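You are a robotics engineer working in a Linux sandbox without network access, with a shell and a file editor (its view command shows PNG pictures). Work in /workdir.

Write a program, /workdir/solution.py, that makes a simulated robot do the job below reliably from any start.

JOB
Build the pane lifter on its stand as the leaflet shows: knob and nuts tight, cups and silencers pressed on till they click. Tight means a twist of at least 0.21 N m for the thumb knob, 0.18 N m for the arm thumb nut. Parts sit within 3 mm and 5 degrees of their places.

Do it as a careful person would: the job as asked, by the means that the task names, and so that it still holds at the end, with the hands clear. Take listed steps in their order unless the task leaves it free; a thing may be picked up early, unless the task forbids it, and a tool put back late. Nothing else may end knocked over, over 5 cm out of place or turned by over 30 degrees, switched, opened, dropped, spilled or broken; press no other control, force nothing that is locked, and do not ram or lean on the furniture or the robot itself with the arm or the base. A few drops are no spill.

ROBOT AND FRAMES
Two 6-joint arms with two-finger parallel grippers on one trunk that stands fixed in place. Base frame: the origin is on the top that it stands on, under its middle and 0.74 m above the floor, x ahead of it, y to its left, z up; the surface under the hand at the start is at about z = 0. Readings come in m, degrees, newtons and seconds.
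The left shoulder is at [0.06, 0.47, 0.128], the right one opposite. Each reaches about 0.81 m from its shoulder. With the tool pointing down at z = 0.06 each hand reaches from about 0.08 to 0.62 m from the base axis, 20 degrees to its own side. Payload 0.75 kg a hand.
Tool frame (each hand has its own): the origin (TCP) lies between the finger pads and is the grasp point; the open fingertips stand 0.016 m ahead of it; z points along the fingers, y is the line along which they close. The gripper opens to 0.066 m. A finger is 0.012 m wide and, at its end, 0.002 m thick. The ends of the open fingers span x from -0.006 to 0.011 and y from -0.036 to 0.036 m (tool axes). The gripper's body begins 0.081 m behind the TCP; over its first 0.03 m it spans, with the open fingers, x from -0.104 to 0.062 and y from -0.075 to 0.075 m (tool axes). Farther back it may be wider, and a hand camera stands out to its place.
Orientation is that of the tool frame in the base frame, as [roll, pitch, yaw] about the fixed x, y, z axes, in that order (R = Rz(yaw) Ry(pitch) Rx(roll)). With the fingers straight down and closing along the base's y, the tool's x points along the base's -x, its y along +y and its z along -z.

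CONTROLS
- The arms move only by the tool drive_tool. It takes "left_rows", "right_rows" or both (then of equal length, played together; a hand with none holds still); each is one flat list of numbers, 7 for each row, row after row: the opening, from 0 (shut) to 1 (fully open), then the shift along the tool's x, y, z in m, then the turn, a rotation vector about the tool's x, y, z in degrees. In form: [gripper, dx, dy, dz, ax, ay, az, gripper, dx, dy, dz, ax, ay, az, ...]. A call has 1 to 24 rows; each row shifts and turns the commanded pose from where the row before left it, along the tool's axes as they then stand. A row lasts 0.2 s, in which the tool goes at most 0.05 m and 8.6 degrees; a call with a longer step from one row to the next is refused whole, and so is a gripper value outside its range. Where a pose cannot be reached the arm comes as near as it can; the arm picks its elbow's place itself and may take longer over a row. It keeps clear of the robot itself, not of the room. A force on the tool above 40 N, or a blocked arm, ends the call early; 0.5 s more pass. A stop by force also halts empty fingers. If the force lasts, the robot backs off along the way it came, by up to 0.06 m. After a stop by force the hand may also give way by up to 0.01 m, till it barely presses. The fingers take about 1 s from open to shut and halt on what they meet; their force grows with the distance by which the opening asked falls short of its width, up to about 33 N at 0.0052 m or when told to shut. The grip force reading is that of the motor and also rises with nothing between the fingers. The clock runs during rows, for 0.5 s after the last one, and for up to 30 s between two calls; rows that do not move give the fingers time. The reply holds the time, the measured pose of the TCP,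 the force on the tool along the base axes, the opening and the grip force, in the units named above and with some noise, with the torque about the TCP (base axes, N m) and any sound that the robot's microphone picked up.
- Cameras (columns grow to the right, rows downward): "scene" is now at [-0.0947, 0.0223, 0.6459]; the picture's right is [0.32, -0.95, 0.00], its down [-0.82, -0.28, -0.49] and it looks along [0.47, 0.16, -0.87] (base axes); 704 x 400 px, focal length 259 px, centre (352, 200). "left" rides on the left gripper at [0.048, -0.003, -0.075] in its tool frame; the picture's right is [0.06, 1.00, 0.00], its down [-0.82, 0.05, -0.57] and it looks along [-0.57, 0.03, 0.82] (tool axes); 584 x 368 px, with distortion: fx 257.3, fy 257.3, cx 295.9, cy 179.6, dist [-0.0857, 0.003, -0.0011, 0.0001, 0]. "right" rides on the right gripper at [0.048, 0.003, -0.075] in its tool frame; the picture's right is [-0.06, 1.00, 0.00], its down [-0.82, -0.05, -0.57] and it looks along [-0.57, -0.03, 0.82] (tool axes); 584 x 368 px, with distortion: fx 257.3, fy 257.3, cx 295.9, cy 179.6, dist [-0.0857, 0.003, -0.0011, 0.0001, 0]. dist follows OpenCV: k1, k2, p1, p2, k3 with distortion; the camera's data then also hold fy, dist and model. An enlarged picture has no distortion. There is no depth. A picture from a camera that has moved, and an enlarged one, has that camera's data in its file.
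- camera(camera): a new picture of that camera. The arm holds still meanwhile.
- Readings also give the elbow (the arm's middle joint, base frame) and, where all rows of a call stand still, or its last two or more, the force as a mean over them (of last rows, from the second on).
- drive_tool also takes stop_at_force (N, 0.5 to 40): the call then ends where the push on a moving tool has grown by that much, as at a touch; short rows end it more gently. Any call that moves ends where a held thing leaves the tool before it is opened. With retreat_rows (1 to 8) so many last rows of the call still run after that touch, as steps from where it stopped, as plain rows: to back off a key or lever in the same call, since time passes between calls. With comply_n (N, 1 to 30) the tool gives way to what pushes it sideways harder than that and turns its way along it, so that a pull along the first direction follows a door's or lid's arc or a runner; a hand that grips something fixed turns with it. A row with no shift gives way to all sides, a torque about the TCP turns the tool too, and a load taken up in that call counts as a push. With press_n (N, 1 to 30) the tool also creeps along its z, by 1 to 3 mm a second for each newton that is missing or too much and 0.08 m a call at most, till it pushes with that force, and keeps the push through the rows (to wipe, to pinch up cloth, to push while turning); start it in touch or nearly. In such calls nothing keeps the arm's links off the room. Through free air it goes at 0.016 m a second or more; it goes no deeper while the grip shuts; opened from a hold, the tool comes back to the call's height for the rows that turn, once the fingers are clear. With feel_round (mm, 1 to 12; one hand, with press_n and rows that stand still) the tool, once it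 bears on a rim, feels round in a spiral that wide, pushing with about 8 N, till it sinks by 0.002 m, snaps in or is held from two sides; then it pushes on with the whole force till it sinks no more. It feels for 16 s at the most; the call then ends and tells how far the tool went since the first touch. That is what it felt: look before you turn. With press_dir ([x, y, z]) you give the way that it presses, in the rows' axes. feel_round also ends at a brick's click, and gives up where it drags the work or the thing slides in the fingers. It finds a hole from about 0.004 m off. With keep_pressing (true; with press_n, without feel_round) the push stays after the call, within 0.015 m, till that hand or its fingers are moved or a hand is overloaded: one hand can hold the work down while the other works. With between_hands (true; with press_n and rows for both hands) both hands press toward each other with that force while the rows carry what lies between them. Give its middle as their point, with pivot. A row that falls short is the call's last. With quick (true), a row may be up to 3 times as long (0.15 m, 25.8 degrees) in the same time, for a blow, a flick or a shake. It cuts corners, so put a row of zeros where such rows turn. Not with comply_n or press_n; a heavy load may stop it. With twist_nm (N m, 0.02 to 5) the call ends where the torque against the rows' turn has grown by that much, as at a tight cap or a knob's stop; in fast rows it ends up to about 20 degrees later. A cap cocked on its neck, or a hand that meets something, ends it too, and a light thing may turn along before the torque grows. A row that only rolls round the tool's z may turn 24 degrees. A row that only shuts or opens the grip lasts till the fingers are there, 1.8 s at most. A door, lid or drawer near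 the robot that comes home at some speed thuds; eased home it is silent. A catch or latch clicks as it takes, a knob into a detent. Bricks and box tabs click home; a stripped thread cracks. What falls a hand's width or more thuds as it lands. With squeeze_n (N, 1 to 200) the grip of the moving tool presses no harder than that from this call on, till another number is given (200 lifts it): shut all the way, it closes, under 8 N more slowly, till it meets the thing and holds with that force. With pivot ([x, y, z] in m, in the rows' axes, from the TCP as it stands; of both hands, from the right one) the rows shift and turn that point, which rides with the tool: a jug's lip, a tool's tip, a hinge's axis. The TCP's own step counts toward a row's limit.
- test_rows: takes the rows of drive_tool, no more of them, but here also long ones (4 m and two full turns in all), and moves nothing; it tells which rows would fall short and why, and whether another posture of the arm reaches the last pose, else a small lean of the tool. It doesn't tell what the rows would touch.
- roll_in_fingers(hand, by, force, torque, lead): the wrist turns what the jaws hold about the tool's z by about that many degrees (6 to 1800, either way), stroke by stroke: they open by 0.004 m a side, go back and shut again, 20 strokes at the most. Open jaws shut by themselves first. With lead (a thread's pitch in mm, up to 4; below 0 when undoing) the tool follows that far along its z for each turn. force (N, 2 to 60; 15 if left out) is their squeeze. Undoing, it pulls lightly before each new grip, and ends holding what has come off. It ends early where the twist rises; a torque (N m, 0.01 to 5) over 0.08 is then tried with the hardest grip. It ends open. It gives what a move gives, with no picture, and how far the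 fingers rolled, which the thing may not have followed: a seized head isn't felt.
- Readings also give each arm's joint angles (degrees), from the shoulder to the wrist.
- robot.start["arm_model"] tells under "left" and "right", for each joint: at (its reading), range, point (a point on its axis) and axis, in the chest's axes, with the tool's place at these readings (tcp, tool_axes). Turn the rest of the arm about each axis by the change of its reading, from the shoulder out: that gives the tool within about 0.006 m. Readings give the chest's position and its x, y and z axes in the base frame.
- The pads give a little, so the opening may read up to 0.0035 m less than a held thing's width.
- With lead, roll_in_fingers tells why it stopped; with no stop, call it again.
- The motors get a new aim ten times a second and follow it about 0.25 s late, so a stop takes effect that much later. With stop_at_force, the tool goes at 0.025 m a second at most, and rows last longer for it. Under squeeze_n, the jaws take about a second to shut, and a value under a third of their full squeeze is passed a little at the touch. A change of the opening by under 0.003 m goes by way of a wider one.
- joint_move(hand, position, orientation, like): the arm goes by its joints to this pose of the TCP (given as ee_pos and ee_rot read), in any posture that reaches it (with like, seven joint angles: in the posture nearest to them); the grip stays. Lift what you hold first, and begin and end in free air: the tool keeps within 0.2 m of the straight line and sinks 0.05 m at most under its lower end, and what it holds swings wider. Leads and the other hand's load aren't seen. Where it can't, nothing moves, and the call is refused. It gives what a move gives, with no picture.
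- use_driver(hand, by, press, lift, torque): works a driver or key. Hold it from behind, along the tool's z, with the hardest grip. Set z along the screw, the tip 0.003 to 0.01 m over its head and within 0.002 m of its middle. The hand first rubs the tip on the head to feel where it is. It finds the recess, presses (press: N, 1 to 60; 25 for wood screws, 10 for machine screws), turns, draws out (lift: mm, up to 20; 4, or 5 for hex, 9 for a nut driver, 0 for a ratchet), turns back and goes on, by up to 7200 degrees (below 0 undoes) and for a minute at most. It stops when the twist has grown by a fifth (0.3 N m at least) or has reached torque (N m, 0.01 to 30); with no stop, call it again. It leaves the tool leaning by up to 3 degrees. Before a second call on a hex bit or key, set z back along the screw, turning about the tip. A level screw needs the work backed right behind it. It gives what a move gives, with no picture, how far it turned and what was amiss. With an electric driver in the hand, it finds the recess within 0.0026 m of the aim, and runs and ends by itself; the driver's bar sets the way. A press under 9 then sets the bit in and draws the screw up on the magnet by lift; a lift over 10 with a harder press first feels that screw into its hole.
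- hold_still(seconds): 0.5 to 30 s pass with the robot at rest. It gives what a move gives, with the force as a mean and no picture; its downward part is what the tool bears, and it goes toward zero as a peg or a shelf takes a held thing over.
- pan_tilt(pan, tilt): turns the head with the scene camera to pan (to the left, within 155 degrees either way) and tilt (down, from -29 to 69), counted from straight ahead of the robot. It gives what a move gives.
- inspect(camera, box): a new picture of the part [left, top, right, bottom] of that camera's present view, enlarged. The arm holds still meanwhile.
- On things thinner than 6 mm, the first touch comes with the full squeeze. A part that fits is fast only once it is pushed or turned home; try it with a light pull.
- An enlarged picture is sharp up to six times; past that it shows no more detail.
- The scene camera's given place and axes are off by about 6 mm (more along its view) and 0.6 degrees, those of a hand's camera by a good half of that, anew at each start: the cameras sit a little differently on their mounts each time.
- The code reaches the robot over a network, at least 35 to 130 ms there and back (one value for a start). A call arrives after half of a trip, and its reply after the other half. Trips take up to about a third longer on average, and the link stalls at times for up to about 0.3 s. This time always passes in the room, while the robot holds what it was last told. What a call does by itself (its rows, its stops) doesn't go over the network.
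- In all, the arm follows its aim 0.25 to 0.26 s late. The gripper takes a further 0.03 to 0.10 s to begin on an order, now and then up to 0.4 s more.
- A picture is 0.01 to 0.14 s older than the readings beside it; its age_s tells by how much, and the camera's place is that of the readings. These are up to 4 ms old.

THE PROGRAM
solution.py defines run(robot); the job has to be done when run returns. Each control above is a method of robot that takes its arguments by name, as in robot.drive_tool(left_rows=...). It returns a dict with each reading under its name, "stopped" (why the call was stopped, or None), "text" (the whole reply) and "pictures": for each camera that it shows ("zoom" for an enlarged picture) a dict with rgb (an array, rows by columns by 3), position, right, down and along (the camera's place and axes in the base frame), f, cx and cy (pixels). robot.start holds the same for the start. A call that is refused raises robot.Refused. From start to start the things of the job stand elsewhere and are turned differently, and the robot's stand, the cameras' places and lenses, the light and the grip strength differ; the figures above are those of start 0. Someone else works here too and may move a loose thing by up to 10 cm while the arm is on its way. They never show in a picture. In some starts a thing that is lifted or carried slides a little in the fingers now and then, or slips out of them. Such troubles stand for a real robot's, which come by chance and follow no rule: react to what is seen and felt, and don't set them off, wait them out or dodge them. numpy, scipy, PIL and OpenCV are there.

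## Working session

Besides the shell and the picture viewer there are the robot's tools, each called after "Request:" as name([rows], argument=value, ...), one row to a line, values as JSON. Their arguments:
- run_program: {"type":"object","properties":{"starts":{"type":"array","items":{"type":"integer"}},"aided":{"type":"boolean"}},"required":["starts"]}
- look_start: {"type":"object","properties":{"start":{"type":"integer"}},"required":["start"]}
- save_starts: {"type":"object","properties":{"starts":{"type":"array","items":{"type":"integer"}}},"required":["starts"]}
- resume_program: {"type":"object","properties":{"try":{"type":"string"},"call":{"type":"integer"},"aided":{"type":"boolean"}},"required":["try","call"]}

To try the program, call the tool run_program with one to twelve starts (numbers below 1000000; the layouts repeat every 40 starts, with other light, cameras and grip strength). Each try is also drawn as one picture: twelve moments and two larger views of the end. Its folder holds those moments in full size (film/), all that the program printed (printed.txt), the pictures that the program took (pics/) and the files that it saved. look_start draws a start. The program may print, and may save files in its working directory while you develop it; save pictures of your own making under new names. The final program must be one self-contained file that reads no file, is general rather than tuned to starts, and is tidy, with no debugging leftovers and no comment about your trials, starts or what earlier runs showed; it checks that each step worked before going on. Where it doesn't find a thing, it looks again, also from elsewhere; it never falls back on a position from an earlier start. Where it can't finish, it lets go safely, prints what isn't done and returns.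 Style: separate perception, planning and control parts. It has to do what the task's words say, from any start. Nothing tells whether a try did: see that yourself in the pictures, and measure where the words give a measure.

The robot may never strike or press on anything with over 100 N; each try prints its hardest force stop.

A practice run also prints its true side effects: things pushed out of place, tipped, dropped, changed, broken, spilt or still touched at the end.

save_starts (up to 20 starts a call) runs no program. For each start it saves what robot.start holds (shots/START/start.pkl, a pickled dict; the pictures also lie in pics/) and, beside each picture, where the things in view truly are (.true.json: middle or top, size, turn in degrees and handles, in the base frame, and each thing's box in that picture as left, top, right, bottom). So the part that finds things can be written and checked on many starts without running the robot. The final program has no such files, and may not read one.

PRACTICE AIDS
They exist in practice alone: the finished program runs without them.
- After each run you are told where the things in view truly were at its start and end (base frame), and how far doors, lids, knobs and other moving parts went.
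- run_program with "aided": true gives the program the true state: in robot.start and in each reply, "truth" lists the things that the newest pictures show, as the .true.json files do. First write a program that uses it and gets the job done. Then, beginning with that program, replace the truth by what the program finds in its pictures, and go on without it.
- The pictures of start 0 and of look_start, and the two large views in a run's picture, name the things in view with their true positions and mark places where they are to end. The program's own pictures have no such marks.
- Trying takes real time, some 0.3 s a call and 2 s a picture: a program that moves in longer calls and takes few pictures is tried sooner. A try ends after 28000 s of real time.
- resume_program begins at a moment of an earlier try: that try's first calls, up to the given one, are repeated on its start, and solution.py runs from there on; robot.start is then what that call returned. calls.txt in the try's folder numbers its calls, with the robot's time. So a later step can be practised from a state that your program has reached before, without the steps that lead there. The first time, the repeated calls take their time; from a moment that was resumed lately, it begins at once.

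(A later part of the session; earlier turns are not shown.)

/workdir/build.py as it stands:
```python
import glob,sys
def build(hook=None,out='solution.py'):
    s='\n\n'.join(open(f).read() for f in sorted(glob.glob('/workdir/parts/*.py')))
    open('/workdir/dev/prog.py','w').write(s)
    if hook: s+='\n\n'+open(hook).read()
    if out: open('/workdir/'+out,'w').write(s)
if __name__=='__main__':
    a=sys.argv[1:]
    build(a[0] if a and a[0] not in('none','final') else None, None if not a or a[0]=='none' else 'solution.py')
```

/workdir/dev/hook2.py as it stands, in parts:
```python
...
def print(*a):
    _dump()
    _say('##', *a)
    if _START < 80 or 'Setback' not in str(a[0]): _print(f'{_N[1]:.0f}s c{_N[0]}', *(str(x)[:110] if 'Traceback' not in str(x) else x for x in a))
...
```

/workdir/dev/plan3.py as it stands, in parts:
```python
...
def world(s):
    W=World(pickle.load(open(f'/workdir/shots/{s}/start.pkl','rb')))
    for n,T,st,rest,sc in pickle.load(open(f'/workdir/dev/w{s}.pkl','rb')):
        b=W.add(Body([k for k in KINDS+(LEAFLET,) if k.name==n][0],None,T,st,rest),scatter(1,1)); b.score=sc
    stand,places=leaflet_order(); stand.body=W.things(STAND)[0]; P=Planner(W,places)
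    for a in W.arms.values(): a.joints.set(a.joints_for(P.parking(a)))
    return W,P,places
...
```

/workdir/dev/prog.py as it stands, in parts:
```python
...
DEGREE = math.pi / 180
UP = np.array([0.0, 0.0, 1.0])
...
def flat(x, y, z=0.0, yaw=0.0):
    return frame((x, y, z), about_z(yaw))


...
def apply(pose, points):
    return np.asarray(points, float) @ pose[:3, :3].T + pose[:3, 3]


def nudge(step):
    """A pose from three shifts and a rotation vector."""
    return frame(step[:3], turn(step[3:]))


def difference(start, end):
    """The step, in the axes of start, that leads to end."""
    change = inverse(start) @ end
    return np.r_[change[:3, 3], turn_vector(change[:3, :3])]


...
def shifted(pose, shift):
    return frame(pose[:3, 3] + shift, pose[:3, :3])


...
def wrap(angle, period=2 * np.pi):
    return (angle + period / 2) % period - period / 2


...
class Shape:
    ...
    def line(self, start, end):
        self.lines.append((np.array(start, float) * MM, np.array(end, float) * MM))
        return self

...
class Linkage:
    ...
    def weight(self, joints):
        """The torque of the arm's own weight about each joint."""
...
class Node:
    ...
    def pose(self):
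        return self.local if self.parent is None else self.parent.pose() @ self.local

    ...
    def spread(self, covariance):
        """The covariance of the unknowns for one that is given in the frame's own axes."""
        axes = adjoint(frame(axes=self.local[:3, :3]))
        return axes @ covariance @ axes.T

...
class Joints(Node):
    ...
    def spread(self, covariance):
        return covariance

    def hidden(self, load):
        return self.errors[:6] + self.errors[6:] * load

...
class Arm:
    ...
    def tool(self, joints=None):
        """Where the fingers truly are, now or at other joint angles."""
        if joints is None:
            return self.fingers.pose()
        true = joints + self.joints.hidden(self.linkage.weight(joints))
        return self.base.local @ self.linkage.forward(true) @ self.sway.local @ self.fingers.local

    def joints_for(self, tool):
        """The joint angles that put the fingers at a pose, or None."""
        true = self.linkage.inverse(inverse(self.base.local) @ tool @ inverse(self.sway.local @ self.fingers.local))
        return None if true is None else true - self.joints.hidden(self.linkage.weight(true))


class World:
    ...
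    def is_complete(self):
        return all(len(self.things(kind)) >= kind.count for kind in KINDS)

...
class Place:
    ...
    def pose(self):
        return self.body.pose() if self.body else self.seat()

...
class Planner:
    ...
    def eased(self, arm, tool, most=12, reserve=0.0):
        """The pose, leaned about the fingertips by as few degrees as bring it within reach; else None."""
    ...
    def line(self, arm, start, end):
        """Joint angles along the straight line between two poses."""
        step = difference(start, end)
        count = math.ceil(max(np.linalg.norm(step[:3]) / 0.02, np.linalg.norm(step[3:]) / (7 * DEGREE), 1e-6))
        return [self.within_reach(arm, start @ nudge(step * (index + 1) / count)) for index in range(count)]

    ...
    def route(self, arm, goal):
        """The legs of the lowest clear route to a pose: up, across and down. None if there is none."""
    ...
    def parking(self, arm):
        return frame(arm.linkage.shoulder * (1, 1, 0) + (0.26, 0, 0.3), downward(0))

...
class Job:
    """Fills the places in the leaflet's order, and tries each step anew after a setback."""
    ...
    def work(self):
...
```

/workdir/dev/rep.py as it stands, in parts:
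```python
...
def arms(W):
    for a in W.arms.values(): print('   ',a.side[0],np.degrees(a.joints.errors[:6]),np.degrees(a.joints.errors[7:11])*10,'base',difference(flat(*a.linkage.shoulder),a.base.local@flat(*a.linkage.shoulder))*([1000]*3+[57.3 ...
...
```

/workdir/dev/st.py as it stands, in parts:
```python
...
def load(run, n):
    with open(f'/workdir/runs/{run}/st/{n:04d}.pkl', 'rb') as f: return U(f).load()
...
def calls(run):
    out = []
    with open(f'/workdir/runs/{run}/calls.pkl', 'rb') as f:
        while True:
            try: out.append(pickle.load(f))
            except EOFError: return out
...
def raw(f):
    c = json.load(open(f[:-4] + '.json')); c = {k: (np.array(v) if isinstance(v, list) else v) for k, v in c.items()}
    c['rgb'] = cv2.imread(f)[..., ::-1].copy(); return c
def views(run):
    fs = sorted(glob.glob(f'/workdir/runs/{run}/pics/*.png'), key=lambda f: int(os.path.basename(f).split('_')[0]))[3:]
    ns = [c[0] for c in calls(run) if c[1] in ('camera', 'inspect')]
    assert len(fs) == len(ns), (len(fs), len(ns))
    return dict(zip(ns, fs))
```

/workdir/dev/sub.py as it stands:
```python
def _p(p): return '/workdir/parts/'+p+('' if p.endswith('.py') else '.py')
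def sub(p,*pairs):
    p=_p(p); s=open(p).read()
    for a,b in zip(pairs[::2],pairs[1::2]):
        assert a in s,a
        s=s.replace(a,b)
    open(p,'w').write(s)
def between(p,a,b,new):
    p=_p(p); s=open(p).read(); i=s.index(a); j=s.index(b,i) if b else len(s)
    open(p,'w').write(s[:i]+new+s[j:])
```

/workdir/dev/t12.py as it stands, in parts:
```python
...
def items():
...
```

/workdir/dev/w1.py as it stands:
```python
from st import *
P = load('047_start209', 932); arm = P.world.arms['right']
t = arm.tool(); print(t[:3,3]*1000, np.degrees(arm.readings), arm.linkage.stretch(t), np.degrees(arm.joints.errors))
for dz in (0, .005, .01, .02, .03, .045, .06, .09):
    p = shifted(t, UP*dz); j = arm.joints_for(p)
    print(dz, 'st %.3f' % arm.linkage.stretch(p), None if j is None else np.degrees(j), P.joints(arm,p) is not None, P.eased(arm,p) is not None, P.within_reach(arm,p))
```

```bash
cd /workdir; grep -n "^class Match" -A175 parts/c_vision.py | cut -d- -f2- | head -215; grep -n "def table_scatter" -A8 parts/*.py
```

```text
123:class Match:
    pose: np.ndarray          # of the shape, in the camera's frame
    information: np.ndarray   # how sharply the edges fix a step of that pose
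    pull: tuple = (0,) * 6    # and how they still pull on it
    quality: float = 1.0      # the share of the expected edge points that were found

    def bearing(self):
        """The match without what size and foreshortening tell, which a far camera misjudges for all things alike."""
        eye = np.r_[inverse(self.pose)[:3, 3], 0, 0, 0]
        doubt = np.outer(eye, eye) / 10 + scatter(0, np.array([10, 10, 0]))
        keep = np.linalg.inv(np.eye(6) + self.information @ doubt)
        return Match(self.pose, keep @ self.information, keep @ self.pull, self.quality)


137:class Matcher:
    """Lays a shape on a picture by its edges. Poses are in the camera's frame; screens are (shape, pose, margin)."""

    ENOUGH = 10                      # the fewest edge points for a fit
    ROUNDING = 0.55 * MM             # how far a rounded edge may show from where the shape has it

    def __init__(self, view, shape, screens=()):
        self.view, self.shape, self.screens = view, shape, screens
        balls = [(*apply(pose, screen.ball[:3]), screen.ball[3]) for screen, pose, _ in screens]
        self.balls = np.reshape(balls, (-1, 4))

    def visible(self, pose, points):
        seen = apply(pose, points)
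        shown = self.view.contains(seen)
        for (shape, place, margin), near in zip(self.screens, grazes(seen, self.balls).any(1)):
            if near and shown.any():
                back = inverse(place)
                shown[shown] = ~shape.hides(back[:3, 3], apply(back, seen[shown]), margin)
        return shown

    def samples(self, pose, spacing=3.5):
        """Edge points of the shape that should show, their pixels and the edges' normals in the picture."""
        points, tangents = self.shape.edges(inverse(pose)[:3, 3], spacing / self.view.focal)
        shown = self.visible(pose, points)
        points, tangents = points[shown], tangents[shown]
        pixels = self.view.project(apply(pose, points))
        along = unit(self.view.project(apply(pose, points + 0.1 * MM * tangents)) - pixels)
        return points, pixels, along[:, ::-1] * (1, -1)

    def search(self, pose, covariance):
        """Tries a grid of poses along the three ways in which the outline may have moved most."""
        points, pixels, normals = self.samples(pose)
        if len(points) < self.ENOUGH:
            return None
        every = len(points) // 160 + 1
        points, pixels, normals = points[::every], pixels[::every], normals[::every]
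        root = np.linalg.cholesky(covariance)
        motion = self.view.motion(pose, points).reshape(-1, 6) @ root
        _, spreads, ways = np.linalg.svd(motion, full_matrices=False)
        spreads, ways = spreads[:3] / math.sqrt(len(points)), ways[:3]
        if spreads[0] < 1.2:
            return pose
        step = max(1.5, np.prod(np.maximum(spreads, 1.5)) ** (1 / 3) / 4, spreads[0] / 16)
        axes = [np.arange(-int(3 * spread / step), int(3 * spread / step) + 1) * step / spread for spread in spreads]
        grid = np.stack(np.meshgrid(*axes), -1).reshape(-1, 3)
        grid = grid[(grid ** 2).sum(1) < 10]
        moved = np.round(pixels.ravel() + grid @ ways @ motion.T).astype(np.int32).reshape(len(grid), -1, 2)
        moved = np.clip(moved, 0, self.view.size - 1)
        low, high = np.maximum(moved.min((0, 1)) - 4, 0), moved.max((0, 1)) + 5
        maps = self.view.edge_maps(low, high, round(step))
        facing = np.round(np.arctan2(normals[:, 1], normals[:, 0]) * 8 / math.pi).astype(int) % 8
        scores = maps[facing, moved[..., 1] - low[1], moved[..., 0] - low[0]].mean(1) - 0.006 * (grid ** 2).sum(1)
        return pose @ nudge(root @ (grid[scores.argmax()] @ ways))

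    def fit(self, expected, covariance):
        """The best pose near the expected one, or None where too little of the shape shows."""
        pose = self.search(expected, covariance)
        if pose is None:
            return None
        prior = np.linalg.inv(covariance)
        moved = math.inf
        for reach in (3, 2, 2) if pose is expected else (5, 3, 2, 2):
            if moved > 1.5:
                points, first, normals = self.samples(pose)
                if len(points) < self.ENOUGH:
                    return None
                slack = max(self.ROUNDING * self.view.focal / np.median(apply(pose, points)[:, 2]), 1)
            reach *= slack
            pixels = self.view.project(apply(pose, points))
            offsets, clarity = self.view.nearest_edges(pixels, normals, reach)
            targets = pixels + normals * offsets[:, None]
            slopes = np.einsum("ni,nij->nj", normals, self.view.motion(pose, points))
            for _ in range(3):
                errors = ((targets - pixels) * normals).sum(1)
                weights = 3 / (1 + len(points) / 80) / slack ** 2 * clarity / (1 + (3 * errors / reach) ** 2) ** 2
                information = slopes.T @ (slopes * weights[:, None])
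                pull = slopes.T @ (weights * errors)
                step = np.linalg.solve(information + prior, pull + prior @ difference(pose, expected))
                pose = pose @ nudge(step)
                pixels = self.view.project(apply(pose, points))
            moved = np.abs(pixels - first).max()
        quality = np.mean((np.abs(errors) < slack) & (clarity > 0.25))
        return Match(pose, information, pull - information @ step, quality)

    def contrast(self, pose):
        """The share of the edge points that have dark on one side alone."""
        _, pixels, normals = self.samples(pose)
        sides = [self.view.dark[tuple(np.round(pixels + way * normals).astype(int).T[::-1])] for way in (-2.5, 2.5)]
        return np.sum(sides[0] != sides[1]) / max(len(pixels), 1)

    def share(self, mask, pose, points):
        """The share of the points that fall on a mask, or None where most of them are hidden."""
        shown = self.visible(pose, points)
        if shown.mean() < 0.3:
            return None
        columns, rows = np.round(self.view.project(apply(pose, points[shown]))).astype(int).T
        return mask[rows, columns].mean()


@dataclass
class Sighting:
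    kind: Kind
    rest: str
    pose: np.ndarray          # in the base frame
    score: float
    match: Match = None

    def middle(self):
        return apply(self.pose, self.kind.middle)

    def shows(self, body):
        """Whether it is a known body, lying much as that was thought to."""
        gaps = self.kind.shape.gaps(apply(inverse(self.pose) @ body.pose(), body.kind.skin))
        return (self.kind, self.rest) == (body.kind, body.rest) and gaps.max() < 7 * MM

    def covers(self, body):
        """Whether it takes the room of a known body."""
        return any(kind.shape.gaps(apply(inverse(pose), points)).min() < -1 * MM for kind, pose, points in (
            (self.kind, self.pose, apply(body.pose(), body.kind.core)),
            (body.kind, body.pose(), apply(self.pose, self.kind.core))))


def ranked(sightings):
    return sorted(sightings, key=lambda sighting: -sighting.score)


class Finder:
    """Finds things that lie on the table: patches of colour are compared with each kind's outline, then its edges."""

    SURE, LIKELY = 1.33, 1.05

    def __init__(self, view, camera, screens, complete):
        self.view, self.camera, self.screens = view, camera, screens
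        self.complete = complete          # the kinds of which no part is missing: a further one is less likely
        self.to_camera = inverse(camera)
        self.taken = np.zeros(view.size[::-1], np.uint8)
        for shape, pose, _ in screens:
            view.paint(self.taken, shape.solids, pose)

    def masks(self):
        """The masks of each colour. Dark things are also taken alone, and parted where they only touch."""
        free = cv2.dilate(self.taken, np.ones((3, 3), np.uint8)) == 0
        neutral, dark = self.view.colours["neutral"], self.view.dark
        pixel = self.camera[2, 3] / self.view.focal / max(-self.camera[2, 2], 0.5)
        masks = [(colour, mask, 0) for colour, mask in self.view.colours.items()]
        masks += [("neutral", neutral & ~dark, 0), ("neutral", neutral & dark, 0), ("neutral", neutral & dark, 20 * MM),
                  ("yellow", self.view.colours["yellow"], 12 * MM)]
        for colour, mask, neck in masks:
            disc = cv2.getStructuringElement(cv2.MORPH_ELLIPSE, (int(np.clip(neck / pixel / 2, 1, 20)) * 2 + 1,) * 2)
            yield colour, cv2.morphologyEx((mask & free).astype(np.uint8), cv2.MORPH_OPEN, disc)

    def patches(self):
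        """Connected patches of one colour with table around them, as (colour, corner, mask)."""
        for colour, mask in self.masks():
            _, labels, boxes, _ = cv2.connectedComponentsWithStats(mask)
            for label, (left, top, width, height, area) in enumerate(boxes[1:], 1):
                low, high = np.array([left, top]), np.array([left + width, top + height])
                if area < 40 or low.min() < 1 or np.any(high >= self.view.size):
                    continue
                border = max(width, height) // 2 + 4
                low, high = np.maximum(low - border, 0), high + border
                window = np.s_[low[1]:high[1], low[0]:high[0]]
                patch = (labels[window] == label).astype(np.uint8)
                contours = cv2.findContours(patch, cv2.RETR_EXTERNAL, cv2.CHAIN_APPROX_SIMPLE)[0]
                cv2.drawContours(patch, contours, -1, 1, cv2.FILLED)
                around = cv2.dilate(patch, np.ones((9, 9), np.uint8)) > patch
                if self.view.table[window][around].mean() > 0.3 and self.taken[window][patch > 0].mean() < 0.5:
                    yield colour, low, patch

    def overlap(self, kind, pose, corner, patch):
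        """How well the kind's outline covers the patch. Its bare metal may mirror the table, so that does not count."""
        pose = self.to_camera @ pose
        painted = self.view.paint(np.zeros_like(patch), kind.shape.solids[:kind.painted], pose, corner)
        bare = self.view.paint(np.zeros_like(patch), kind.shape.solids[kind.painted:], pose, corner) & patch
        return ((painted | bare) & patch).sum() / (painted | patch).sum()

parts/c_vision.py:411:def table_scatter(rest, shift, spin):
parts/c_vision.py-412-    """The covariance, in its own axes, of a thing that rests that way and may shift and turn in the table's axes."""
parts/c_vision.py-413-    back = adjoint(inverse(rest))
parts/c_vision.py-414-    return back @ scatter(np.array(shift), np.array(spin)) @ back.T
```

```bash
cd /workdir/dev; cat > w2.py <<'E'
from st import *
import re
out=[]
for d in sorted(glob.glob('/workdir/runs/04[57]_start*')):
    run=os.path.basename(d); C={c[0]:c for c in calls(run)}
    L=open(d+'/log.txt').read().splitlines()
    for i,l in enumerate(L):
        if ' PICK ' in l:
            side='left' if ' left ' in l else 'right'
            looks=[int(x.split()[1][1:]) for x in L[i+1:i+8] if ' look ' in x][:2]
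            if len(looks)<2: continue
            ang=[]
            for n in looks:
                try:
                    a,b=C[n-1][3],C[n+1][3]
                    R=[Rotation.from_euler('xyz',r[side+'_ee_rot'],degrees=True) for r in (a,b)]
                    ang.append(np.degrees((R[1]*R[0].inv()).as_rotvec()[2]))
                except KeyError: ang.append(0)
            out.append((max(map(abs,ang)),run,' '.join(l.split()[1:6]),np.array(ang)))
out.sort(key=lambda o:-o[0]); print(len(out))
for o in out[:25]: print(o[1:])
print(np.degrees(load('047_start209', 932).world.arms['right'].linkage.low), np.degrees(load('047_start209', 932).world.arms['right'].linkage.high))
E
OMP_NUM_THREADS=1 python3 w2.py
```

```text
435
('045_start208', 'c574 PICK silencer lying right', array([   0.3, -135.6]))
('045_start210', 'c125 PICK ejector upright left', array([   0. , -127.9]))
('047_start205', 'c493 PICK silencer upright left', array([23.3, -1. ]))
('045_start208', 'c545 PICK silencer upright left', array([-22. ,   0.1]))
('047_start216', 'c353 PICK thumb nut upright', array([17.6,  0. ]))
('045_start204', 'c558 PICK silencer upright right', array([-16.3,  -0.9]))
('045_start213', 'c584 PICK silencer upright right', array([-14.6,  -0.6]))
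('047_start205', 'c641 PICK sleeve upright right', array([-13.5,  -0.1]))
('045_start213', 'c686 PICK sleeve upright right', array([-1.1, 13.2]))
('047_start200', 'c879 PICK suction cup upright', array([-13.1,   0.5]))
('045_start204', 'c740 PICK sleeve upright right', array([13.1, -0.6]))
('047_start209', 'c920 PICK suction cup upright', array([-0.2, 12.1]))
('047_start218', 'c296 PICK thumb knob upright', array([-11.4,   0. ]))
('047_start201', 'c731 PICK sleeve upright right', array([-0.3, 11.1]))
('047_start216', 'c648 PICK sleeve upright left', array([10.7,  0.2]))
('045_start204', 'c871 PICK suction cup upright', array([10., -1.]))
('045_start217', 'c66 PICK silencer upright right', array([10. , -0.6]))
('047_start218', 'c920 PICK sleeve upright right', array([10., -1.]))
('045_start210', 'c559 PICK thumb nut upright', array([-9.9, -0.3]))
('047_start215', 'c545 PICK silencer upright right', array([ 9.9, -0.4]))
('045_start217', 'c575 PICK silencer upright left', array([0. , 9.7]))
('047_start215', 'c712 PICK sleeve upright right', array([-0.1, -9.6]))
('047_start209', 'c887 PICK suction cup upright', array([-0.1,  9.3]))
('047_start209', 'c565 PICK silencer upright right', array([0.3, 8.7]))
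('047_start201', 'c650 PICK sleeve upright right', array([-8.6,  1.7]))
[-175. -104.    2. -175. -105. -175.] [175.  70. 178. 175. 126. 175.]
```

```bash
cd /workdir/dev; cat > w3.py <<'E'
import glob,os,re,collections
H=collections.Counter()
for d in sorted(glob.glob('/workdir/runs/04[0-7]_start*')):
    if not os.path.exists(d+'/log.txt'): continue
    run=os.path.basename(d); n=0; name=''
    for l in open(d+'/log.txt'):
        if ' MOUNT ' in l: n=0; name=' '.join(l.split('[')[0].split()[1:])
        if ' lower ' in l and 'aside' in l: n+=1
        if ' entered ' in l:
            H[n]+=1
            if n>3: print(run,name,n,' '.join(l.split()[2:]).split('aside')[1])
            n=0
        if 'keeps catching' in l: H['x']+=1; print(run,name,'X')
print(H)
E
python3 w3.py; grep -n "is_round" ../parts/b_models.py; sed -n 60,150p ../parts/b_models.py
```

```text
040_start123 c685 MOUNT right thumb nut right 4  2.7 h 5.8 ang 0.8 v [ 1.5 -2.2] st 0.982
040_start124 c48 MOUNT main beam left 4  1.7 h 18.2 ang 0.3 v [ 1.6 -0.6] st 0.905
040_start130 c424 MOUNT left cross arm left 5  0.2 h 1.9 ang 0.2 v [ 0.1 -0.2] st 0.849
040_start137 c289 MOUNT left cross arm left 6  1.7 h 7.3 ang 0.4 v [-1.6 -0.4] st 0.662
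040_start137 c398 MOUNT right cross arm left 6  1.5 h 5.0 ang 0.2 v [-1.4 -0.6] st 0.923
040_start48 c758 MOUNT near right sleeve right 4  2.5 h -1.1 ang 0.1 v [-2.2 -1.1] st 0.865
041_start124 c47 MOUNT main beam left 4  1.7 h 18.9 ang 0.2 v [ 1.6 -0.6] st 0.910
041_start139 c407 MOUNT left cross arm left 6  3.6 h 7.5 ang 0.1 v [-3.1 -1.9] st 0.769
041_start20 c245 MOUNT left cross arm left 4  2.2 h 8.6 ang 0.3 v [-2.2 -0.1] st 0.912
041_start27 c272 MOUNT right cross arm left 4  1.6 h 5.1 ang 0.2 v [-0.8 -1.5] st 0.945
041_start27 c734 MOUNT near right sleeve right 5  2.5 h -0.5 ang 0.2 v [-1.9 1.6] st 0.871
041_start27 c852 MOUNT near left cup left X
041_start27 c940 MOUNT near left cup left 7  2.4 h 1.9 ang 0.1 v [ 1.4 -1.9] st 0.648
042_start121 c170 MOUNT thumb knob right 6  2.9 h 7.1 ang 0.1 v [-2.3 1.6] st 0.947
042_start125 c571 MOUNT left cross arm left 5  0.3 h 8.3 ang 0.3 v [-0.2 -0.2] st 0.600
042_start126 c444 MOUNT right cross arm left 4  2.6 h 4.4 ang 0.6 v [-2. -1.5] st 0.866
042_start127 c169 MOUNT thumb knob left 5  2.1 h 7.5 ang 0.2 v [0.3 2. ] st 0.939
042_start132 c501 MOUNT right thumb nut right 4  1.5 h 5.8 ang 0.1 v [-0.8 -1.4] st 0.870
042_start134 c265 MOUNT left cross arm left 6  3.0 h 6.7 ang 0.1 v [-3. -0.5] st 0.651
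043_start131 c327 MOUNT right cross arm left X
043_start136 c367 MOUNT left cross arm left 5  2.2 h 6.5 ang 0.2 v [-1.7 1.5] st 0.652
043_start136 c459 MOUNT right cross arm left 6  2.3 h 5.2 ang 0.3 v [-2.4 0.4] st 0.888
043_start137 c446 MOUNT right cross arm left X
045_start200 c257 MOUNT main beam left X
045_start200 c773 MOUNT left cross arm left X
045_start200 c887 MOUNT left cross arm left 6  2.1 h 7.6 ang 0.2 v [-2.2 -0.1] st 0.667
045_start200 c887 MOUNT left cross arm left X
045_start200 c1082 MOUNT left cross arm left X
045_start200 c1249 MOUNT left cross arm left X
045_start200 c1452 MOUNT left cross arm left X
045_start200 c2301 MOUNT left silencer left X
045_start200 c2587 MOUNT left silencer left X
045_start210 c354 MOUNT right cross arm right 7  3.6 h 6.9 ang 0.1 v [-3. 1.2] st 0.773
045_start210 c848 MOUNT near right sleeve right 6  3.7 h -1.1 ang 0.5 v [-3.6 0.9] st 0.834
045_start210 c1054 MOUNT near right cup right 4  1.2 h 2.7 ang 0.3 v [-0.9 0.7] st 0.846
047_start200 c981 MOUNT near right cup right X
047_start200 c1093 MOUNT near right cup right 5  4.7 h -0.5 ang 0.2 v [ 0.7 -4.7] st 0.900
047_start201 c330 MOUNT right cross arm left 4  2.1 h 4.7 ang 0.3 v [-1.8 -0.6] st 0.945
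047_start207 c295 MOUNT right cross arm right 5  2.6 h 7.6 ang 0.2 v [-0.9 -2.4] st 0.766
047_start207 c467 MOUNT right thumb nut right 4  2.9 h 6.3 ang 0.7 v [ 1.1 -2.6] st 0.867
047_start207 c879 MOUNT near left cup right 4  2.4 h 0.0 ang 0.4 v [ 1.7 -1.4] st 0.945
047_start211 c287 MOUNT right cross arm left X
047_start211 c402 MOUNT right cross arm left X
047_start211 c554 MOUNT right cross arm left X
047_start211 c670 MOUNT right cross arm left 6  2.8 h 8.4 ang 0.5 v [-2.6 -0.7] st 0.953
047_start211 c1173 MOUNT near left cup right X
047_start211 c1283 MOUNT near left cup right X
047_start211 c1478 MOUNT near right cup right 5  2.6 h 1.8 ang 0.2 v [1. 2.4] st 0.780
047_start212 c724 MOUNT near left sleeve left 4  1.4 h -1.6 ang 0.1 v [-0.3 -1.4] st 0.736
047_start212 c881 MOUNT near right sleeve right 5  1.6 h 1.6 ang 0.2 v [-1.2 0.9] st 0.751
047_start212 c1026 MOUNT far right cup right X
047_start212 c1130 MOUNT far right cup right X
047_start212 c1283 MOUNT near right cup right X
047_start212 c1390 MOUNT near right cup right X
047_start218 c335 MOUNT thumb knob right 4  2.3 h 7.1 ang 0.3 v [-1.9 -1.2] st 0.879
Counter({1: 892, 2: 117, 'x': 21, 3: 19, 4: 14, 5: 9, 6: 9, 7: 2})
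33:    is_round: bool = False
49:        pose = frame(axes=turn(np.radians((0, degrees, 0) if self.is_round or endwise else (degrees, 0, 0))))
159:KNOB = Kind("thumb knob", thumb_shape(15.9, 18.7, 9.6, 7.4, 4.3), "neutral", 1, BLACK, count=1, is_round=True)
160:NUT = Kind("thumb nut", thumb_shape(12.85, 16, 8.3, 6.9, 3.4), "neutral", 1, METAL, count=2, is_round=True)
161:SILENCER = Kind("silencer", silencer_shape(), "neutral", 1, WHITE, count=2, is_round=True)
162:SLEEVE = Kind("sleeve", sleeve_shape(), "yellow", 1, count=4, is_round=True)
163:CUP = Kind("suction cup", cup_shape(), "neutral", 4, BLACK, count=4, is_round=True)
        pose = inverse(self.rests[rest]) @ frame(UP * height * MM)
        spill = spill and (spill[0], self.on_table(spill[1]))
        self.grips[rest] = Grip(pose, bite * MM, width * MM, opening, pad * MM, spill)
        return self

    def grip(self, rest="upright"):
        return self.grips.get(rest, self.grips["upright"])


def stand_shape():
    shape = Shape().box(-59.8, 59.8, -74.8, 74.8, 0, 6.9)
    shape.outline([(-54, -40.6, 6.9), (-39.3, -40.6, 6.9), (-39.3, 40.6, 6.9), (-54, 40.6, 6.9)])
    shape.cone(0, 0, 6.9, 34, 20, rims=(0, 0), sides=0).cone(0, 0, 34, 49.4, 34)
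    shape.cone(0, 0, 49.4, 95.5, 3.6, rims=(0, 0))
    for side in (-1, 1):
        shape.cone(0, 22 * side, 49.4, 64, 2.4, rims=(0, 0))
        for end in (-1, 1):
            shape.ring(47.4 * end, 62.5 * side, 8.3, 4.8).ring(47.4 * end, 62.5 * side, 8.3, 2)
    return shape


def beam_shape():
    shape = Shape().box(-117.8, 117.8, -16, 16, 0, 11.7).ring(0, 0, 11.7, 4.45)
    for end in (-1, 1):
        shape.ring(22 * end, 0, 11.7, 2.9).cone(STUD * end, 0, 11.7, 36, 2.7, rims=(0, 4), sides=3)
        for near, far in ((78, 84.5), (111.4, 117.8)):
            shape.box(near * end, far * end, -16, 16, 11.7, 15.3, foot=False)
    return shape


def ejector_shape():
    shape = Shape().box(-52.9, 52.9, -15.9, 15.9, 0, 22)
    for x, radius in ((0, 4.4), (22.1, 2.95), (-22.1, 2.95), (PORT, 4.17), (-PORT, 4.17)):
        shape.ring(x, 0, 22, radius).ring(x, 0, 0, radius)
    return shape


def cross_arm_shape():
    shape = Shape().box(-72.9, 72.9, -12, 12, 0, 11.5).ring(0, 0, 11.5, 3.3, weight=3)
    for end in (-1, 1):
        shape.cone(POST * end, 0, 11.5, 14.8, 8.9, sides=0).cone(POST * end, 0, 14.8, 50, 3.85, rims=(0, 1))
    return shape


def thumb_shape(radius, height, hub, neck, bore):
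    shape = Shape().cone(0, 0, neck, height, radius).cone(0, 0, 0, neck, hub, rims=(1, 0))
    return shape.ring(0, 0, height, bore).ring(0, 0, 0, bore)


def silencer_shape():
    return Shape().cone(0, 0, 9.2, 30.8, 7.7).cone(0, 0, 0, 9.2, 3.75, rims=(1, 0))


def sleeve_shape():
    return Shape().cone(0, 0, 0, 23.8, 8.9).ring(0, 0, 23.8, 4.5).ring(0, 0, 0, 4.5)


def cup_shape():
    shape = Shape().cone(0, 0, 19.5, 29.5, 10.4, 19.8, rims=(0, 0))
    shape.cone(0, 0, 29.5, 31, 19.8, rims=(0, 1), sides=0)
    shape.cone(0, 0, 14.6, 19.5, 14.2, 10.4, rims=(1, 0)).cone(0, 0, 12, 14.6, 10.4, 14.2, rims=(0, 0))
    return shape.cone(0, 0, 0, 12, 9.9, rims=(1, 0)).ring(0, 0, 0, 4.2)


def leaflet_shape():
    """A sheet that leans back from its foot on the y axis, cut in strips so that each has a height of its own."""
    shape = Shape().outline([(0, -210, 0), (0, 210, 0), (135, 210, 265), (135, -210, 265)])
    for low in np.arange(8) / 8:
        shape.hull([(135 * s + x, y, 265 * s) for s in (low, low + 1 / 8) for y in (-210, 210) for x in (0, 6)])
    return shape.hull([(135, y, z) for y in (-200, 200) for z in (0, 255)] + [(195, y, 0) for y in (-200, 200)])


@lru_cache(maxsize=32)
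def finger_shape(width):
    """Both fingers in the tool frame; each section is (z, x from, x to, y from, y to), y counted from the opening."""
    sections = [(15, -0.4, 9.3, 0, 2), (-25, -15.5, 17.4, 4.2, 19.3), (-47, -25, 28, 6.5, 27), (-81, -27, 28, 8, 28)]
    shape, half = Shape(), width / MM / 2
    for side in (-1, 1):
        for pair in zip(sections, sections[1:]):
            shape.hull([(x, side * (half + y), z) for z, *span in pair for x in span[:2] for y in span[2:]])
        shape.line((9.3, side * half, 15), (-0.4, side * half, 15))
        shape.line((-0.4, side * half, 15), (-22.7, side * (half + 6.3), -45))
        shape.line((9.3, side * (half + 2), 15), (17.4, side * (half + 19.3), -25))
    return shape


STUD, PORT, POST = 97.5, 41.1, 60.0      # mm from the middle: the beam's studs, the ejector's ports, an arm's posts
BLACK, METAL, WHITE = (-9.0, -0.75), (-0.9, 0.5), (-0.3, 9.0)
LETTERING = (38 * MM, 6 * MM)            # the length and height of a label's text
FINGERTIP = 15 * MM                      # the fingertips stand so far ahead of the TCP
FINGER_GAP = 12 * MM                     # by so much the fingers open wider than a part
```

```bash
cd /workdir/dev; cat > ed1.py <<'E'
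from sub import sub
sub('d_world', '''    def middle(self):
        return apply(self.pose(), self.kind.middle)

    @property
    def grip(self):''', '''    def spread(self, covariance):
        """A round part's spin about its axis does not show, so it stays as it is."""
        free = np.r_[np.ones(5), not self.kind.is_round]
        return super().spread(covariance * np.outer(free, free))

    def middle(self):
        return apply(self.pose(), self.kind.middle)

    @property
    def grip(self):''')
sub('d_world', "return None if true is None else true - self.joints.hidden(self.linkage.weight(true))",
    "return None if true is None else wrap(true - self.joints.hidden(self.linkage.weight(true)))")
sub('e_plan', '''    def within_reach(self, arm, tool):
''', '''    def unwound(self, arm, tool):
        """The pose, rolled back where the last joint would stand at its end."""
        joints = arm.joints_for(tool)
        roll = 0.0 if joints is None else joints[5]
        return tool @ flat(0, 0, 0, np.clip(roll, -self.ROLL, self.ROLL) - roll)

    def within_reach(self, arm, tool):
''')
sub('e_plan', "pose = self.eased(arm, tool @ nudge(step * share))", "pose = self.eased(arm, self.unwound(arm, tool @ nudge(step * share)))")
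sub('e_plan', '''    RANKS = {''', '''    ROLL = 171 * DEGREE              # routes keep it within this
    RANKS = {''')
sub('g_job', "for delivery.offset in self.OFFSETS:", "for delivery.offset in self.OFFSETS * (1 if self.deliveries < 2 else self.WIDER):")
sub('g_job', '''    GRIPPED = (''', '''    WIDER = -1.8                     # a second delivery tries these offsets the other way round and farther out
    GRIPPED = (''')
E
python3 ed1.py; cd ..; python3 build.py none; cd dev; cat >> w1.py <<'E'
import time
for side_goal in (P.parking(arm),):
    t0=time.time(); r = P.route(arm, side_goal); print(time.time()-t0)
    for leg in r:
        print('leg'); 
        for j in leg[:6]: print(arm.tool(j)[:3,3]*1000, np.degrees(j))
for j in P.line(arm, t, shifted(t, UP*.045)): print(arm.tool(j)[:3,3]*1000, np.degrees(j))
E
OMP_NUM_THREADS=1 python3 w1.py; cat mock.py | head -60; grep -n "cholesky\|linalg.inv" ../parts/*.py
```

```text
[ 614.4 -142.    24.6] [  30.2   47.9   58.3   -0.9   45.6 -175.2] 0.9048506040967023 [ 0.6  0.4 -0.1 -1.  -1.8 -0.5  0.   0.  -0.1 -0.1 -0.2  0. ]
0 st 0.905 [  30.2   47.9   58.3   -0.9   45.6 -175.2] False False [ 0.5  0.8  1.  -0.   0.8 -3. ]
0.005 st 0.906 [  30.2   47.6   58.    -0.9   46.3 -175.2] False False [ 0.5  0.8  1.  -0.   0.8 -3. ]
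0.01 st 0.907 [  30.2   47.2   57.7   -0.8   47.  -175.3] False False [ 0.5  0.8  1.  -0.   0.8 -3. ]
0.02 st 0.910 [  30.2   46.6   56.9   -0.8   48.4 -175.3] False False [ 0.5  0.8  1.  -0.   0.8 -3. ]
0.03 st 0.912 [  30.2   46.    56.1   -0.8   49.8 -175.4] False False [ 0.5  0.8  1.  -0.   0.9 -3. ]
0.045 st 0.917 [  30.1   45.2   54.6   -0.7   52.1 -175.5] False False [ 0.5  0.8  1.  -0.   0.9 -3. ]
0.06 st 0.923 [  30.1   44.6   52.8   -0.6   54.4 -175.6] False False [ 0.5  0.8  0.9 -0.   1.  -3. ]
0.09 st 0.935 [  30.1   43.9   48.4   -0.5   59.6 -175.8] False False [ 0.5  0.8  0.8 -0.   1.  -3. ]
0.06260943412780762
leg
[ 614.4 -142.    43.1] [  30.1   46.7   57.1   -0.8   48.2 -171. ]
[ 614.4 -142.    61.5] [  30.1   45.6   55.4   -0.7   50.8 -171. ]
[ 614.4 -142.    80. ] [  30.1   44.8   53.4   -0.6   53.7 -171. ]
leg
[ 614.4 -142.    80. ] [  30.1   44.8   53.4   -0.6   53.7 -171. ]
[ 611.9 -159.    93.1] [  28.9   42.3   55.    -0.6   55.8 -164.2]
[ 608.5 -176.   106. ] [  27.7   39.9   56.6   -0.5   57.8 -157.3]
[ 604.2 -192.9  118.7] [  26.4   37.5   58.2   -0.4   59.9 -150.4]
[ 598.9 -209.8  131.1] [  25.2   35.    59.8   -0.4   61.9 -143.5]
[ 592.8 -226.5  143.2] [  24.    32.6   61.4   -0.3   64.  -136.7]
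leg
[ 319.9 -470.1  300. ] [ -0.6 -16.3  93.3   1.1 105.2   0.8]
[ 614.4 -142.    39.6] [  30.1   46.9   57.3   -0.8   47.7 -171. ]
[ 614.4 -142.    54.6] [  30.1   46.    56.1   -0.7   49.8 -171. ]
[ 614.4 -142.    69.6] [  30.1   45.2   54.6   -0.7   52.1 -171. ]
"""smoke test of the job layer: ideal arms, no pictures, random faults"""
import sys, pickle, time, os
exec(open('/workdir/dev/prog.py').read())
s, p = sys.argv[1], float(sys.argv[2]); rng = np.random.default_rng(int(sys.argv[3]) if len(sys.argv) > 3 else 0)
class Fake:
    class Refused(Exception): pass
    def __init__(f):
        f.start = pickle.load(open(f'/workdir/shots/{s}/start.pkl', 'rb')); f.cmd = {}; f.q = {}; f.w = {}; f.strokes = 0; f.floor = None; f.t = 0
    def setup(f):
        for a in W.arms.values(): f.cmd[a.side] = a.linkage.forward(a.readings); f.q[a.side] = a.readings.copy(); f.w[a.side] = 0.066
    def settle(f, side):
        a = W.arms[side]; q = a.linkage.inverse(f.cmd[side])
        if q is None: print('UNREACHABLE'); return
        q = q - Hand.SAG * a.linkage.weight(q); w = q - f.q[side]; play = Hand.PLAY + Hand.PLAY_PER_LOAD * np.abs(a.linkage.weight(q))
        q = f.q[side] + np.sign(w) * np.maximum(np.abs(w) - play, 0); T = a.linkage.forward(q)
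        if f.floor is not None and a.held:
            h = (T @ a.held.local)[2, 3]
            if h < f.floor: q = a.linkage.inverse(shifted(T, UP * (f.floor - h)))
        f.q[side] = q
    def reply(f, stopped=None, heard=None):
        r = dict(stopped=stopped, heard=heard, time=f.t); f.t += 1
        for side, a in W.arms.items():
            T = a.linkage.forward(f.q[side])
            if a.held and rng.random() < p / 10: f.w[side] = 0.0; r['stopped'] = 'the held thing left the tool'; lost.append(a.held)
            r.update({side + '_ee_pos': T[:3, 3], side + '_ee_rot': Rotation.from_matrix(T[:3, :3]).as_euler('xyz', degrees=True), side + '_joint angles': a.linkage.to_readings(f.q[side]), side + '_gripper_width': f.w[side], side + '_ft_force': [0, 0, 0]})
            if a.held and a.held.kind in (CUP, SILENCER) and rng.random() < 0.3: r['heard'] = 'snap'
        if rng.random() < p / 20: r['stopped'] = 'force'
        return r
    def joint_move(f, hand, position, orientation, like):
        f.cmd[hand] = frame(position, Rotation.from_euler('xyz', orientation, degrees=True).as_matrix()); f.settle(hand); return f.reply()
    def drive_tool(f, left_rows=None, right_rows=None, twist_nm=None):
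        side = 'left' if left_rows else 'right'; rows = np.reshape(left_rows or right_rows, (-1, 7)); a = W.arms[side]
        assert len(rows) <= 24 and np.all(np.linalg.norm(rows[:, 1:4], axis=1) <= 0.05) and 0 <= rows[:, 0].min() and rows[:, 0].max() <= 1
        for r in rows:
            assert np.linalg.norm(r[4:]) <= (24 if not r[1:6].any() else 8.6), r
            f.cmd[side] = f.cmd[side] @ nudge(np.r_[r[1:4], np.radians(r[4:])])
        if len(rows) == 24 and np.abs(rows[:, 1:4]).max() < 0.005 and rng.random() < 0.6: f.floor = None
        f.settle(side)
        if rows[-1, 0] > 0: f.w[side] = rows[-1, 0] * 0.066
        elif not a.held:
            near = [b for b in W.bodies if b.kind.count and np.linalg.norm(apply(b.pose(), b.grip.point) - apply(a.tool(), UP * 0.01)) < 0.02]
            f.w[side] = min(near, key=lambda b: np.linalg.norm(apply(b.pose(), b.grip.point) - a.tool()[:3, 3])).grip.width if near else 0.0
        if twist_nm:
            f.strokes += 1
            if f.strokes % 3 == 0:
                f.cmd[side] = f.cmd[side] @ flat(0, 0, 0, -1); f.settle(side); return f.reply('the torque grew')
        return f.reply()
    def pan_tilt(f, **k): return f.reply()
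F = Fake(); lost = []
init = Job.__init__
def _init(J, robot):
    global W, JOB
    init(J, robot); W = J.world; JOB = J; F.setup()
    for n, T, st, rest, sc in pickle.load(open(f'/workdir/dev/w{s}.pkl', 'rb')):
        b = W.add(Body([k for k in KINDS + (LEAFLET,) if k.name == n][0], None, T, st, rest), scatter(1, 1)); b.score = sc; home[b] = (T, rest)
home = {}
Job.__init__ = _init
def look(S, arm, around=False): return {} if rng.random() < p else {b: Match(None, None) for b in W.bodies}
def scan(S, *a):
    S.park()
../parts/c_vision.py:133:        keep = np.linalg.inv(np.eye(6) + self.information @ doubt)
../parts/c_vision.py:173:        root = np.linalg.cholesky(covariance)
../parts/c_vision.py:196:        prior = np.linalg.inv(covariance)
../parts/d_world.py:124:        prior = np.linalg.inv(covariance)
../parts/d_world.py:125:        after = np.linalg.inv(prior + match.information)
../parts/d_world.py:349:            self.estimate.update(bodies[0], arm.camera, Match(match.pose, np.linalg.inv(scatter(3, 1))))
```

```bash
cd /workdir/dev; export OMP_NUM_THREADS=1; (time python3 mock.py 3 0 | tail -2; time python3 mock.py 12 0.05 1 | tail -4) 2>&1 | grep -v "^$\|user\|sys" & (cat t10.py | head -50; time python3 t10.py 047_start200 047_start211 047_start209) 2>&1 | cut -c1-220; wait
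```

```text
from st import *
for run in sys.argv[1:]:
    ns = sorted(int(f[:4]) for f in os.listdir(f'/workdir/runs/{run}/st'))
    for n in {ns[0], ns[-1]}:
        P = load(run, n); W = P.world
        for a in W.arms.values():
            k = np.r_[1000, 1000, 1000, 57.3, 57.3, 57.3]
            print(run[-3:], n, a.side[0], 'base', difference(frame(a.linkage.shoulder), a.base.local @ frame(a.linkage.shoulder)) * k, 'j', np.degrees(a.joints.errors[:6]), np.degrees(a.joints.errors[7:11]) * 10, 'cam', 
200 314 l base [ 0.2  1.5 -1.3  0.2 -0.   0. ] j [ 0.3  0.4 -0.4 -0.8  1.8 -0.1] [-0.3 -0.6 -0.1  1.1] cam [ 10.5  -0.1 -11.5   0.2  -0.   -0.2] fin [-1.1  0.5  0.2  0.3 -0.1  0. ]
200 314 r base [ 6.3 -0.5 -0.1  0.   0.2 -0.1] j [-0.9 -0.3  0.4  2.9  2.   2.3] [ 0.  -0.6  0.2 -1.8] cam [ 5.6 -1.  -2.1  0.2 -0.1  0.3] fin [ 0.   0.2  0.1 -0.1 -0.  -0. ]
200 1197 l base [ 0.9  2.1 -1.1  0.2  0.   0. ] j [ 0.2  0.2 -0.3 -0.8  1.8 -0.1] [-0.  -0.9 -0.1  0.9] cam [ 10.4  -0.2 -11.1   0.2   0.   -0.3] fin [-1.1  0.3  0.5  0.3 -0.   0. ]
200 1197 r base [ 5.8 -0.6  1.3 -0.   0.3 -0.1] j [-1.  -0.1  0.4  2.9  1.9  2.3] [-0.1 -0.5 -0.8 -1.4] cam [ 5.5 -1.1 -1.4  0.1 -0.   0.3] fin [-0.2  0.1  1.  -0.2  0.  -0.1]
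211 1543 l base [ 4.3 -0.5 -0.3  0.   0.3  0.1] j [ 0.7 -0.6  0.6 -1.9  1.2  1.9] [ 0.  -0.9 -0.3 -0.1] cam [-3.8 -1.8  1.3 -0.4 -0.4 -0.2] fin [-1.6 -0.5  0.2  0.3 -0.   0.1]
211 1543 r base [ 1.7 -3.7  0.5 -0.2  0.3  0. ] j [ 0.4 -0.2  0.1 -0.8  0.   0.6] [-0.  -0.9 -0.8 -2.8] cam [ 6.1  4.2 -1.7 -0.1  0.1  0.4] fin [-0.4  0.8  1.3 -0.2 -0.  -0.1]
211 399 l base [ 3.2 -0.  -0.  -0.   0.3  0.1] j [ 0.6 -0.5  0.5 -1.9  1.2  1.9] [-0.1 -0.8 -0.5 -0.8] cam [-3.6 -1.8  1.4 -0.4 -0.4 -0.1] fin [-1.4 -0.5  0.2  0.2 -0.1  0.1]
211 399 r base [-0.4 -3.6  2.9 -0.2  0.4  0. ] j [ 0.4  0.   0.  -0.9 -0.3  0.7] [-0.2 -0.1  0.  -4.8] cam [ 6.   4.2 -2.8 -0.1  0.1  0.4] fin [-0.4  0.9  0.  -0.1 -0.1 -0.1]
209 932 l base [-7.1 -3.1 -0.5  0.3 -0.3 -0.1] j [-1.   0.6 -0.1  4.3 -1.6 -0.7] [-0.  -1.3 -0.5 -0.6] cam [-1.2 -3.6 -4.2  0.1 -0.  -0.2] fin [ 0.1 -0.6  1.5  0.3  0.1  0. ]
209 932 r base [-7.3 -1.3 -0.5 -0.1 -0.3  0.1] j [ 0.6  0.4 -0.1 -1.  -1.8 -0.5] [ 0.2 -1.1 -0.5 -1.9] cam [-3.4 -2.2  2.8  0.   0.1  0.4] fin [-1.9  0.   1.4 -0.  -0.  -0.1]
209 1007 l base [-6.8 -3.2 -0.5  0.3 -0.3 -0.1] j [-1.   0.6 -0.1  4.3 -1.6 -0.7] [-0.  -1.3 -0.5 -0.6] cam [-1.2 -3.6 -4.2  0.1 -0.  -0.2] fin [ 0.1 -0.6  1.5  0.3  0.1  0. ]
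209 1007 r base [-7.9 -1.4 -0.2 -0.2 -0.3  0.1] j [ 0.6  0.4 -0.1 -1.1 -1.8 -0.5] [ 0.2 -1.2 -0.6 -2.3] cam [-3.4 -2.2  2.9  0.   0.1  0.4] fin [-1.9 -0.   1.5 -0.   0.  -0.1]

real	0m0.568s
user	0m0.545s
sys	0m0.020s
done main beam; done ejector; done thumb knob; done left cross arm; done right cross arm; done left thumb nut; done right thumb nut; done left silencer; done right silencer; done far left sleeve; done near left sleeve; done far right sleeve; done near right sleeve; done far left cup; done near left cup; done far right cup; done near right cup; The pane lifter is built.
28.48646879196167 697
real	0m29.112s
done left thumb nut; done right thumb nut; done left silencer; done right silencer; done far left sleeve; Setback: the sleeve is not as it was seen
Setback: the sleeve cannot be made out in the fingers
done near left sleeve; done far right sleeve; done near right sleeve; done far left cup; done near left cup; done far right cup; done near right cup; The pane lifter is built.
27.10233998298645 615
real	0m28.195s
```

```bash
cd /workdir/dev; export OMP_NUM_THREADS=1; cat > w4.py <<'E'
from st import *
import collections
class Stop(Exception): pass
for run in sys.argv[1:]:
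    C = calls(run); V = views(run)
    first = next(int(l.split()[1][1:]) for l in open(f'/workdir/runs/{run}/log.txt') if ' PICK ' in l)
    class R:
        class Refused(Exception): pass
        n = 0
        start = dict(C[0][3], pictures={s: raw(glob.glob(f'/workdir/runs/{run}/pics/000_{s}.png')[0]) for s in ('left', 'right', 'scene')})
        def __getattr__(s, name):
            def call(**k):
                nxt = min(n for n in V if n > R.n)
                if nxt > first: raise Stop
                if name in ('camera', 'inspect'):
                    R.n = nxt; assert C[nxt][1] == name and C[nxt][2]['camera'] == k['camera'], (nxt, name, k, C[nxt][1:3])
                    return dict(C[nxt][3], pictures={k['camera'] if name == 'camera' else 'zoom': raw(V[nxt])})
                return next(C[n][3] for n in range(nxt, 0, -1) if n not in V)
            return call
    J = Job(R())
    def fill(p): raise Stop
    J.fill = fill
    try: J.work()
    except Stop: pass
    except AssertionError as e: print('diverged', e)
    W = J.world; ns = sorted(int(f[:4]) for f in os.listdir(f'/workdir/runs/{run}/st')); E = load(run, ns[-1]).world
    print(run, R.n, first, W.is_complete(), len(W.bodies), [(difference(a.camera.local, E.arms[s].camera.local)[:3] * 1000, np.degrees(a.joints.errors - E.arms[s].joints.errors)[:6]) for s, a in W.arms.items()], flush=True)
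E
(python3 w4.py 047_start200 047_start201 047_start203 047_start205 047_start207 047_start209 & python3 w4.py 047_start211 047_start212 047_start214 047_start215 047_start216 047_start218; wait) 2>&1 | sed 's/array//g' | cut -c1-220
```

```text
047_start211 37 37 True 23 [(([0.3, 0.1, 0. ]), ([-0.1,  0.6, -0.6, -0.1, -0. ,  0. ])), (([-0.3, -0.5,  1.1]), ([ 0.2, -1.1,  0.5, -0.2, -0.4,  0.5]))]
047_start200 41 41 True 22 [(([-0.1, -0.2,  0.5]), ([ 0.2,  0.9, -0.1, -0.1, -0.4,  0. ])), (([-0.1, -0.3,  0.8]), ([ 0. ,  0. , -0.1,  0.1, -0. ,  0. ]))]
047_start212 40 40 True 23 [(([-0.2,  0.1,  0.1]), ([ 0.1,  0.8, -0.7, -0. ,  0. ,  0.1])), (([ 0.4,  0.1, -0.3]), ([-0. ,  0.4, -0.1, -0.1, -0.3,  0.1]))]
047_start201 40 40 True 23 [(([ 0.1,  0.1, -0. ]), ([-0.2, -0.1, -0.6,  0.1,  0.3, -0.1])), (([-0.3,  0.1,  0.2]), ([-0. , -0.2, -0. ,  0.6,  0.1,  0. ]))]
047_start214 38 38 True 23 [(([ 0.1,  0.5, -0.2]), ([-0. ,  0.1, -0.2, -0. ,  0. , -0.1])), (([-0.1, -0.1,  0.5]), ([-0. ,  0.9,  0.4,  0.1, -0.5, -0. ]))]
047_start203 38 38 True 23 [(([ 0. , -0.4,  0.9]), ([ 0.1,  0.4, -0.1, -0. , -0.5,  0. ])), (([ 0.1, -0.1,  0.4]), ([-0. ,  0.4,  0.2, -0. , -0.6,  0.1]))]
047_start215 37 37 True 23 [(([0.1, 0.2, 0.2]), ([-0.1,  0.4,  0. , -0.1, -0.2, -0.2])), (([ 0.2, -0. ,  0.5]), ([ 0. ,  0.2, -0. ,  0. , -0.1,  0. ]))]
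047_start205 36 36 True 23 [(([-0.2, -0.4,  0.9]), ([ 0.1,  0.7,  0. , -0.1, -0.1, -0.1])), (([-0.3,  0.2,  0.7]), ([ 0. ,  0.9, -0.8, -0.1,  0.3, -0. ]))]
047_start216 38 38 True 23 [(([-0.1, -0. ,  0. ]), ([ 0. ,  0.2, -0.3,  0. , -0.3, -0.2])), (([ 0.1, -0.2,  0.4]), ([-0. ,  0.2,  0.4,  0.1, -0.7, -0.2]))]
047_start207 36 36 True 23 [(([0. , 0.2, 0.1]), ([-0. ,  0.6, -0.3, -0. , -0.2, -0.1])), (([0.2, 0.3, 0. ]), ([-0. , -0.1,  0.2,  0. , -0. ,  0.1]))]
047_start209 37 37 True 23 [(([-0.1, -0. ,  0.5]), ([ 0.2, -0.1, -0.4, -0.1, -0.2, -0. ])), (([-0. , -0.1,  0.2]), ([ 0. ,  0.8,  0.3,  0.1, -0.8, -0.1]))]
047_start218 74 74 True 23 [(([ 0.3,  0.3, -0.3]), ([ 0. , -0.5,  0.3, -0.1, -0.3, -0.1])), (([ 0.1, -0.3,  0.4]), ([ 0.1,  0.5, -0.1, -0.1, -0.1,  0.2]))]
```

```bash
cd /workdir; python3 build.py final; cp -r parts parts_048; cp solution.py final_048.py; wc -l solution.py; awk 'length>120' solution.py | wc -l; grep -nE "open\(|pickle|imwrite|_say|truth|import os|import time" solution.py; python3 -c "import solution; print(solution.run)"
```

```text
2641 solution.py
0
<function run at 0x7f85ca4e2fc0>
```

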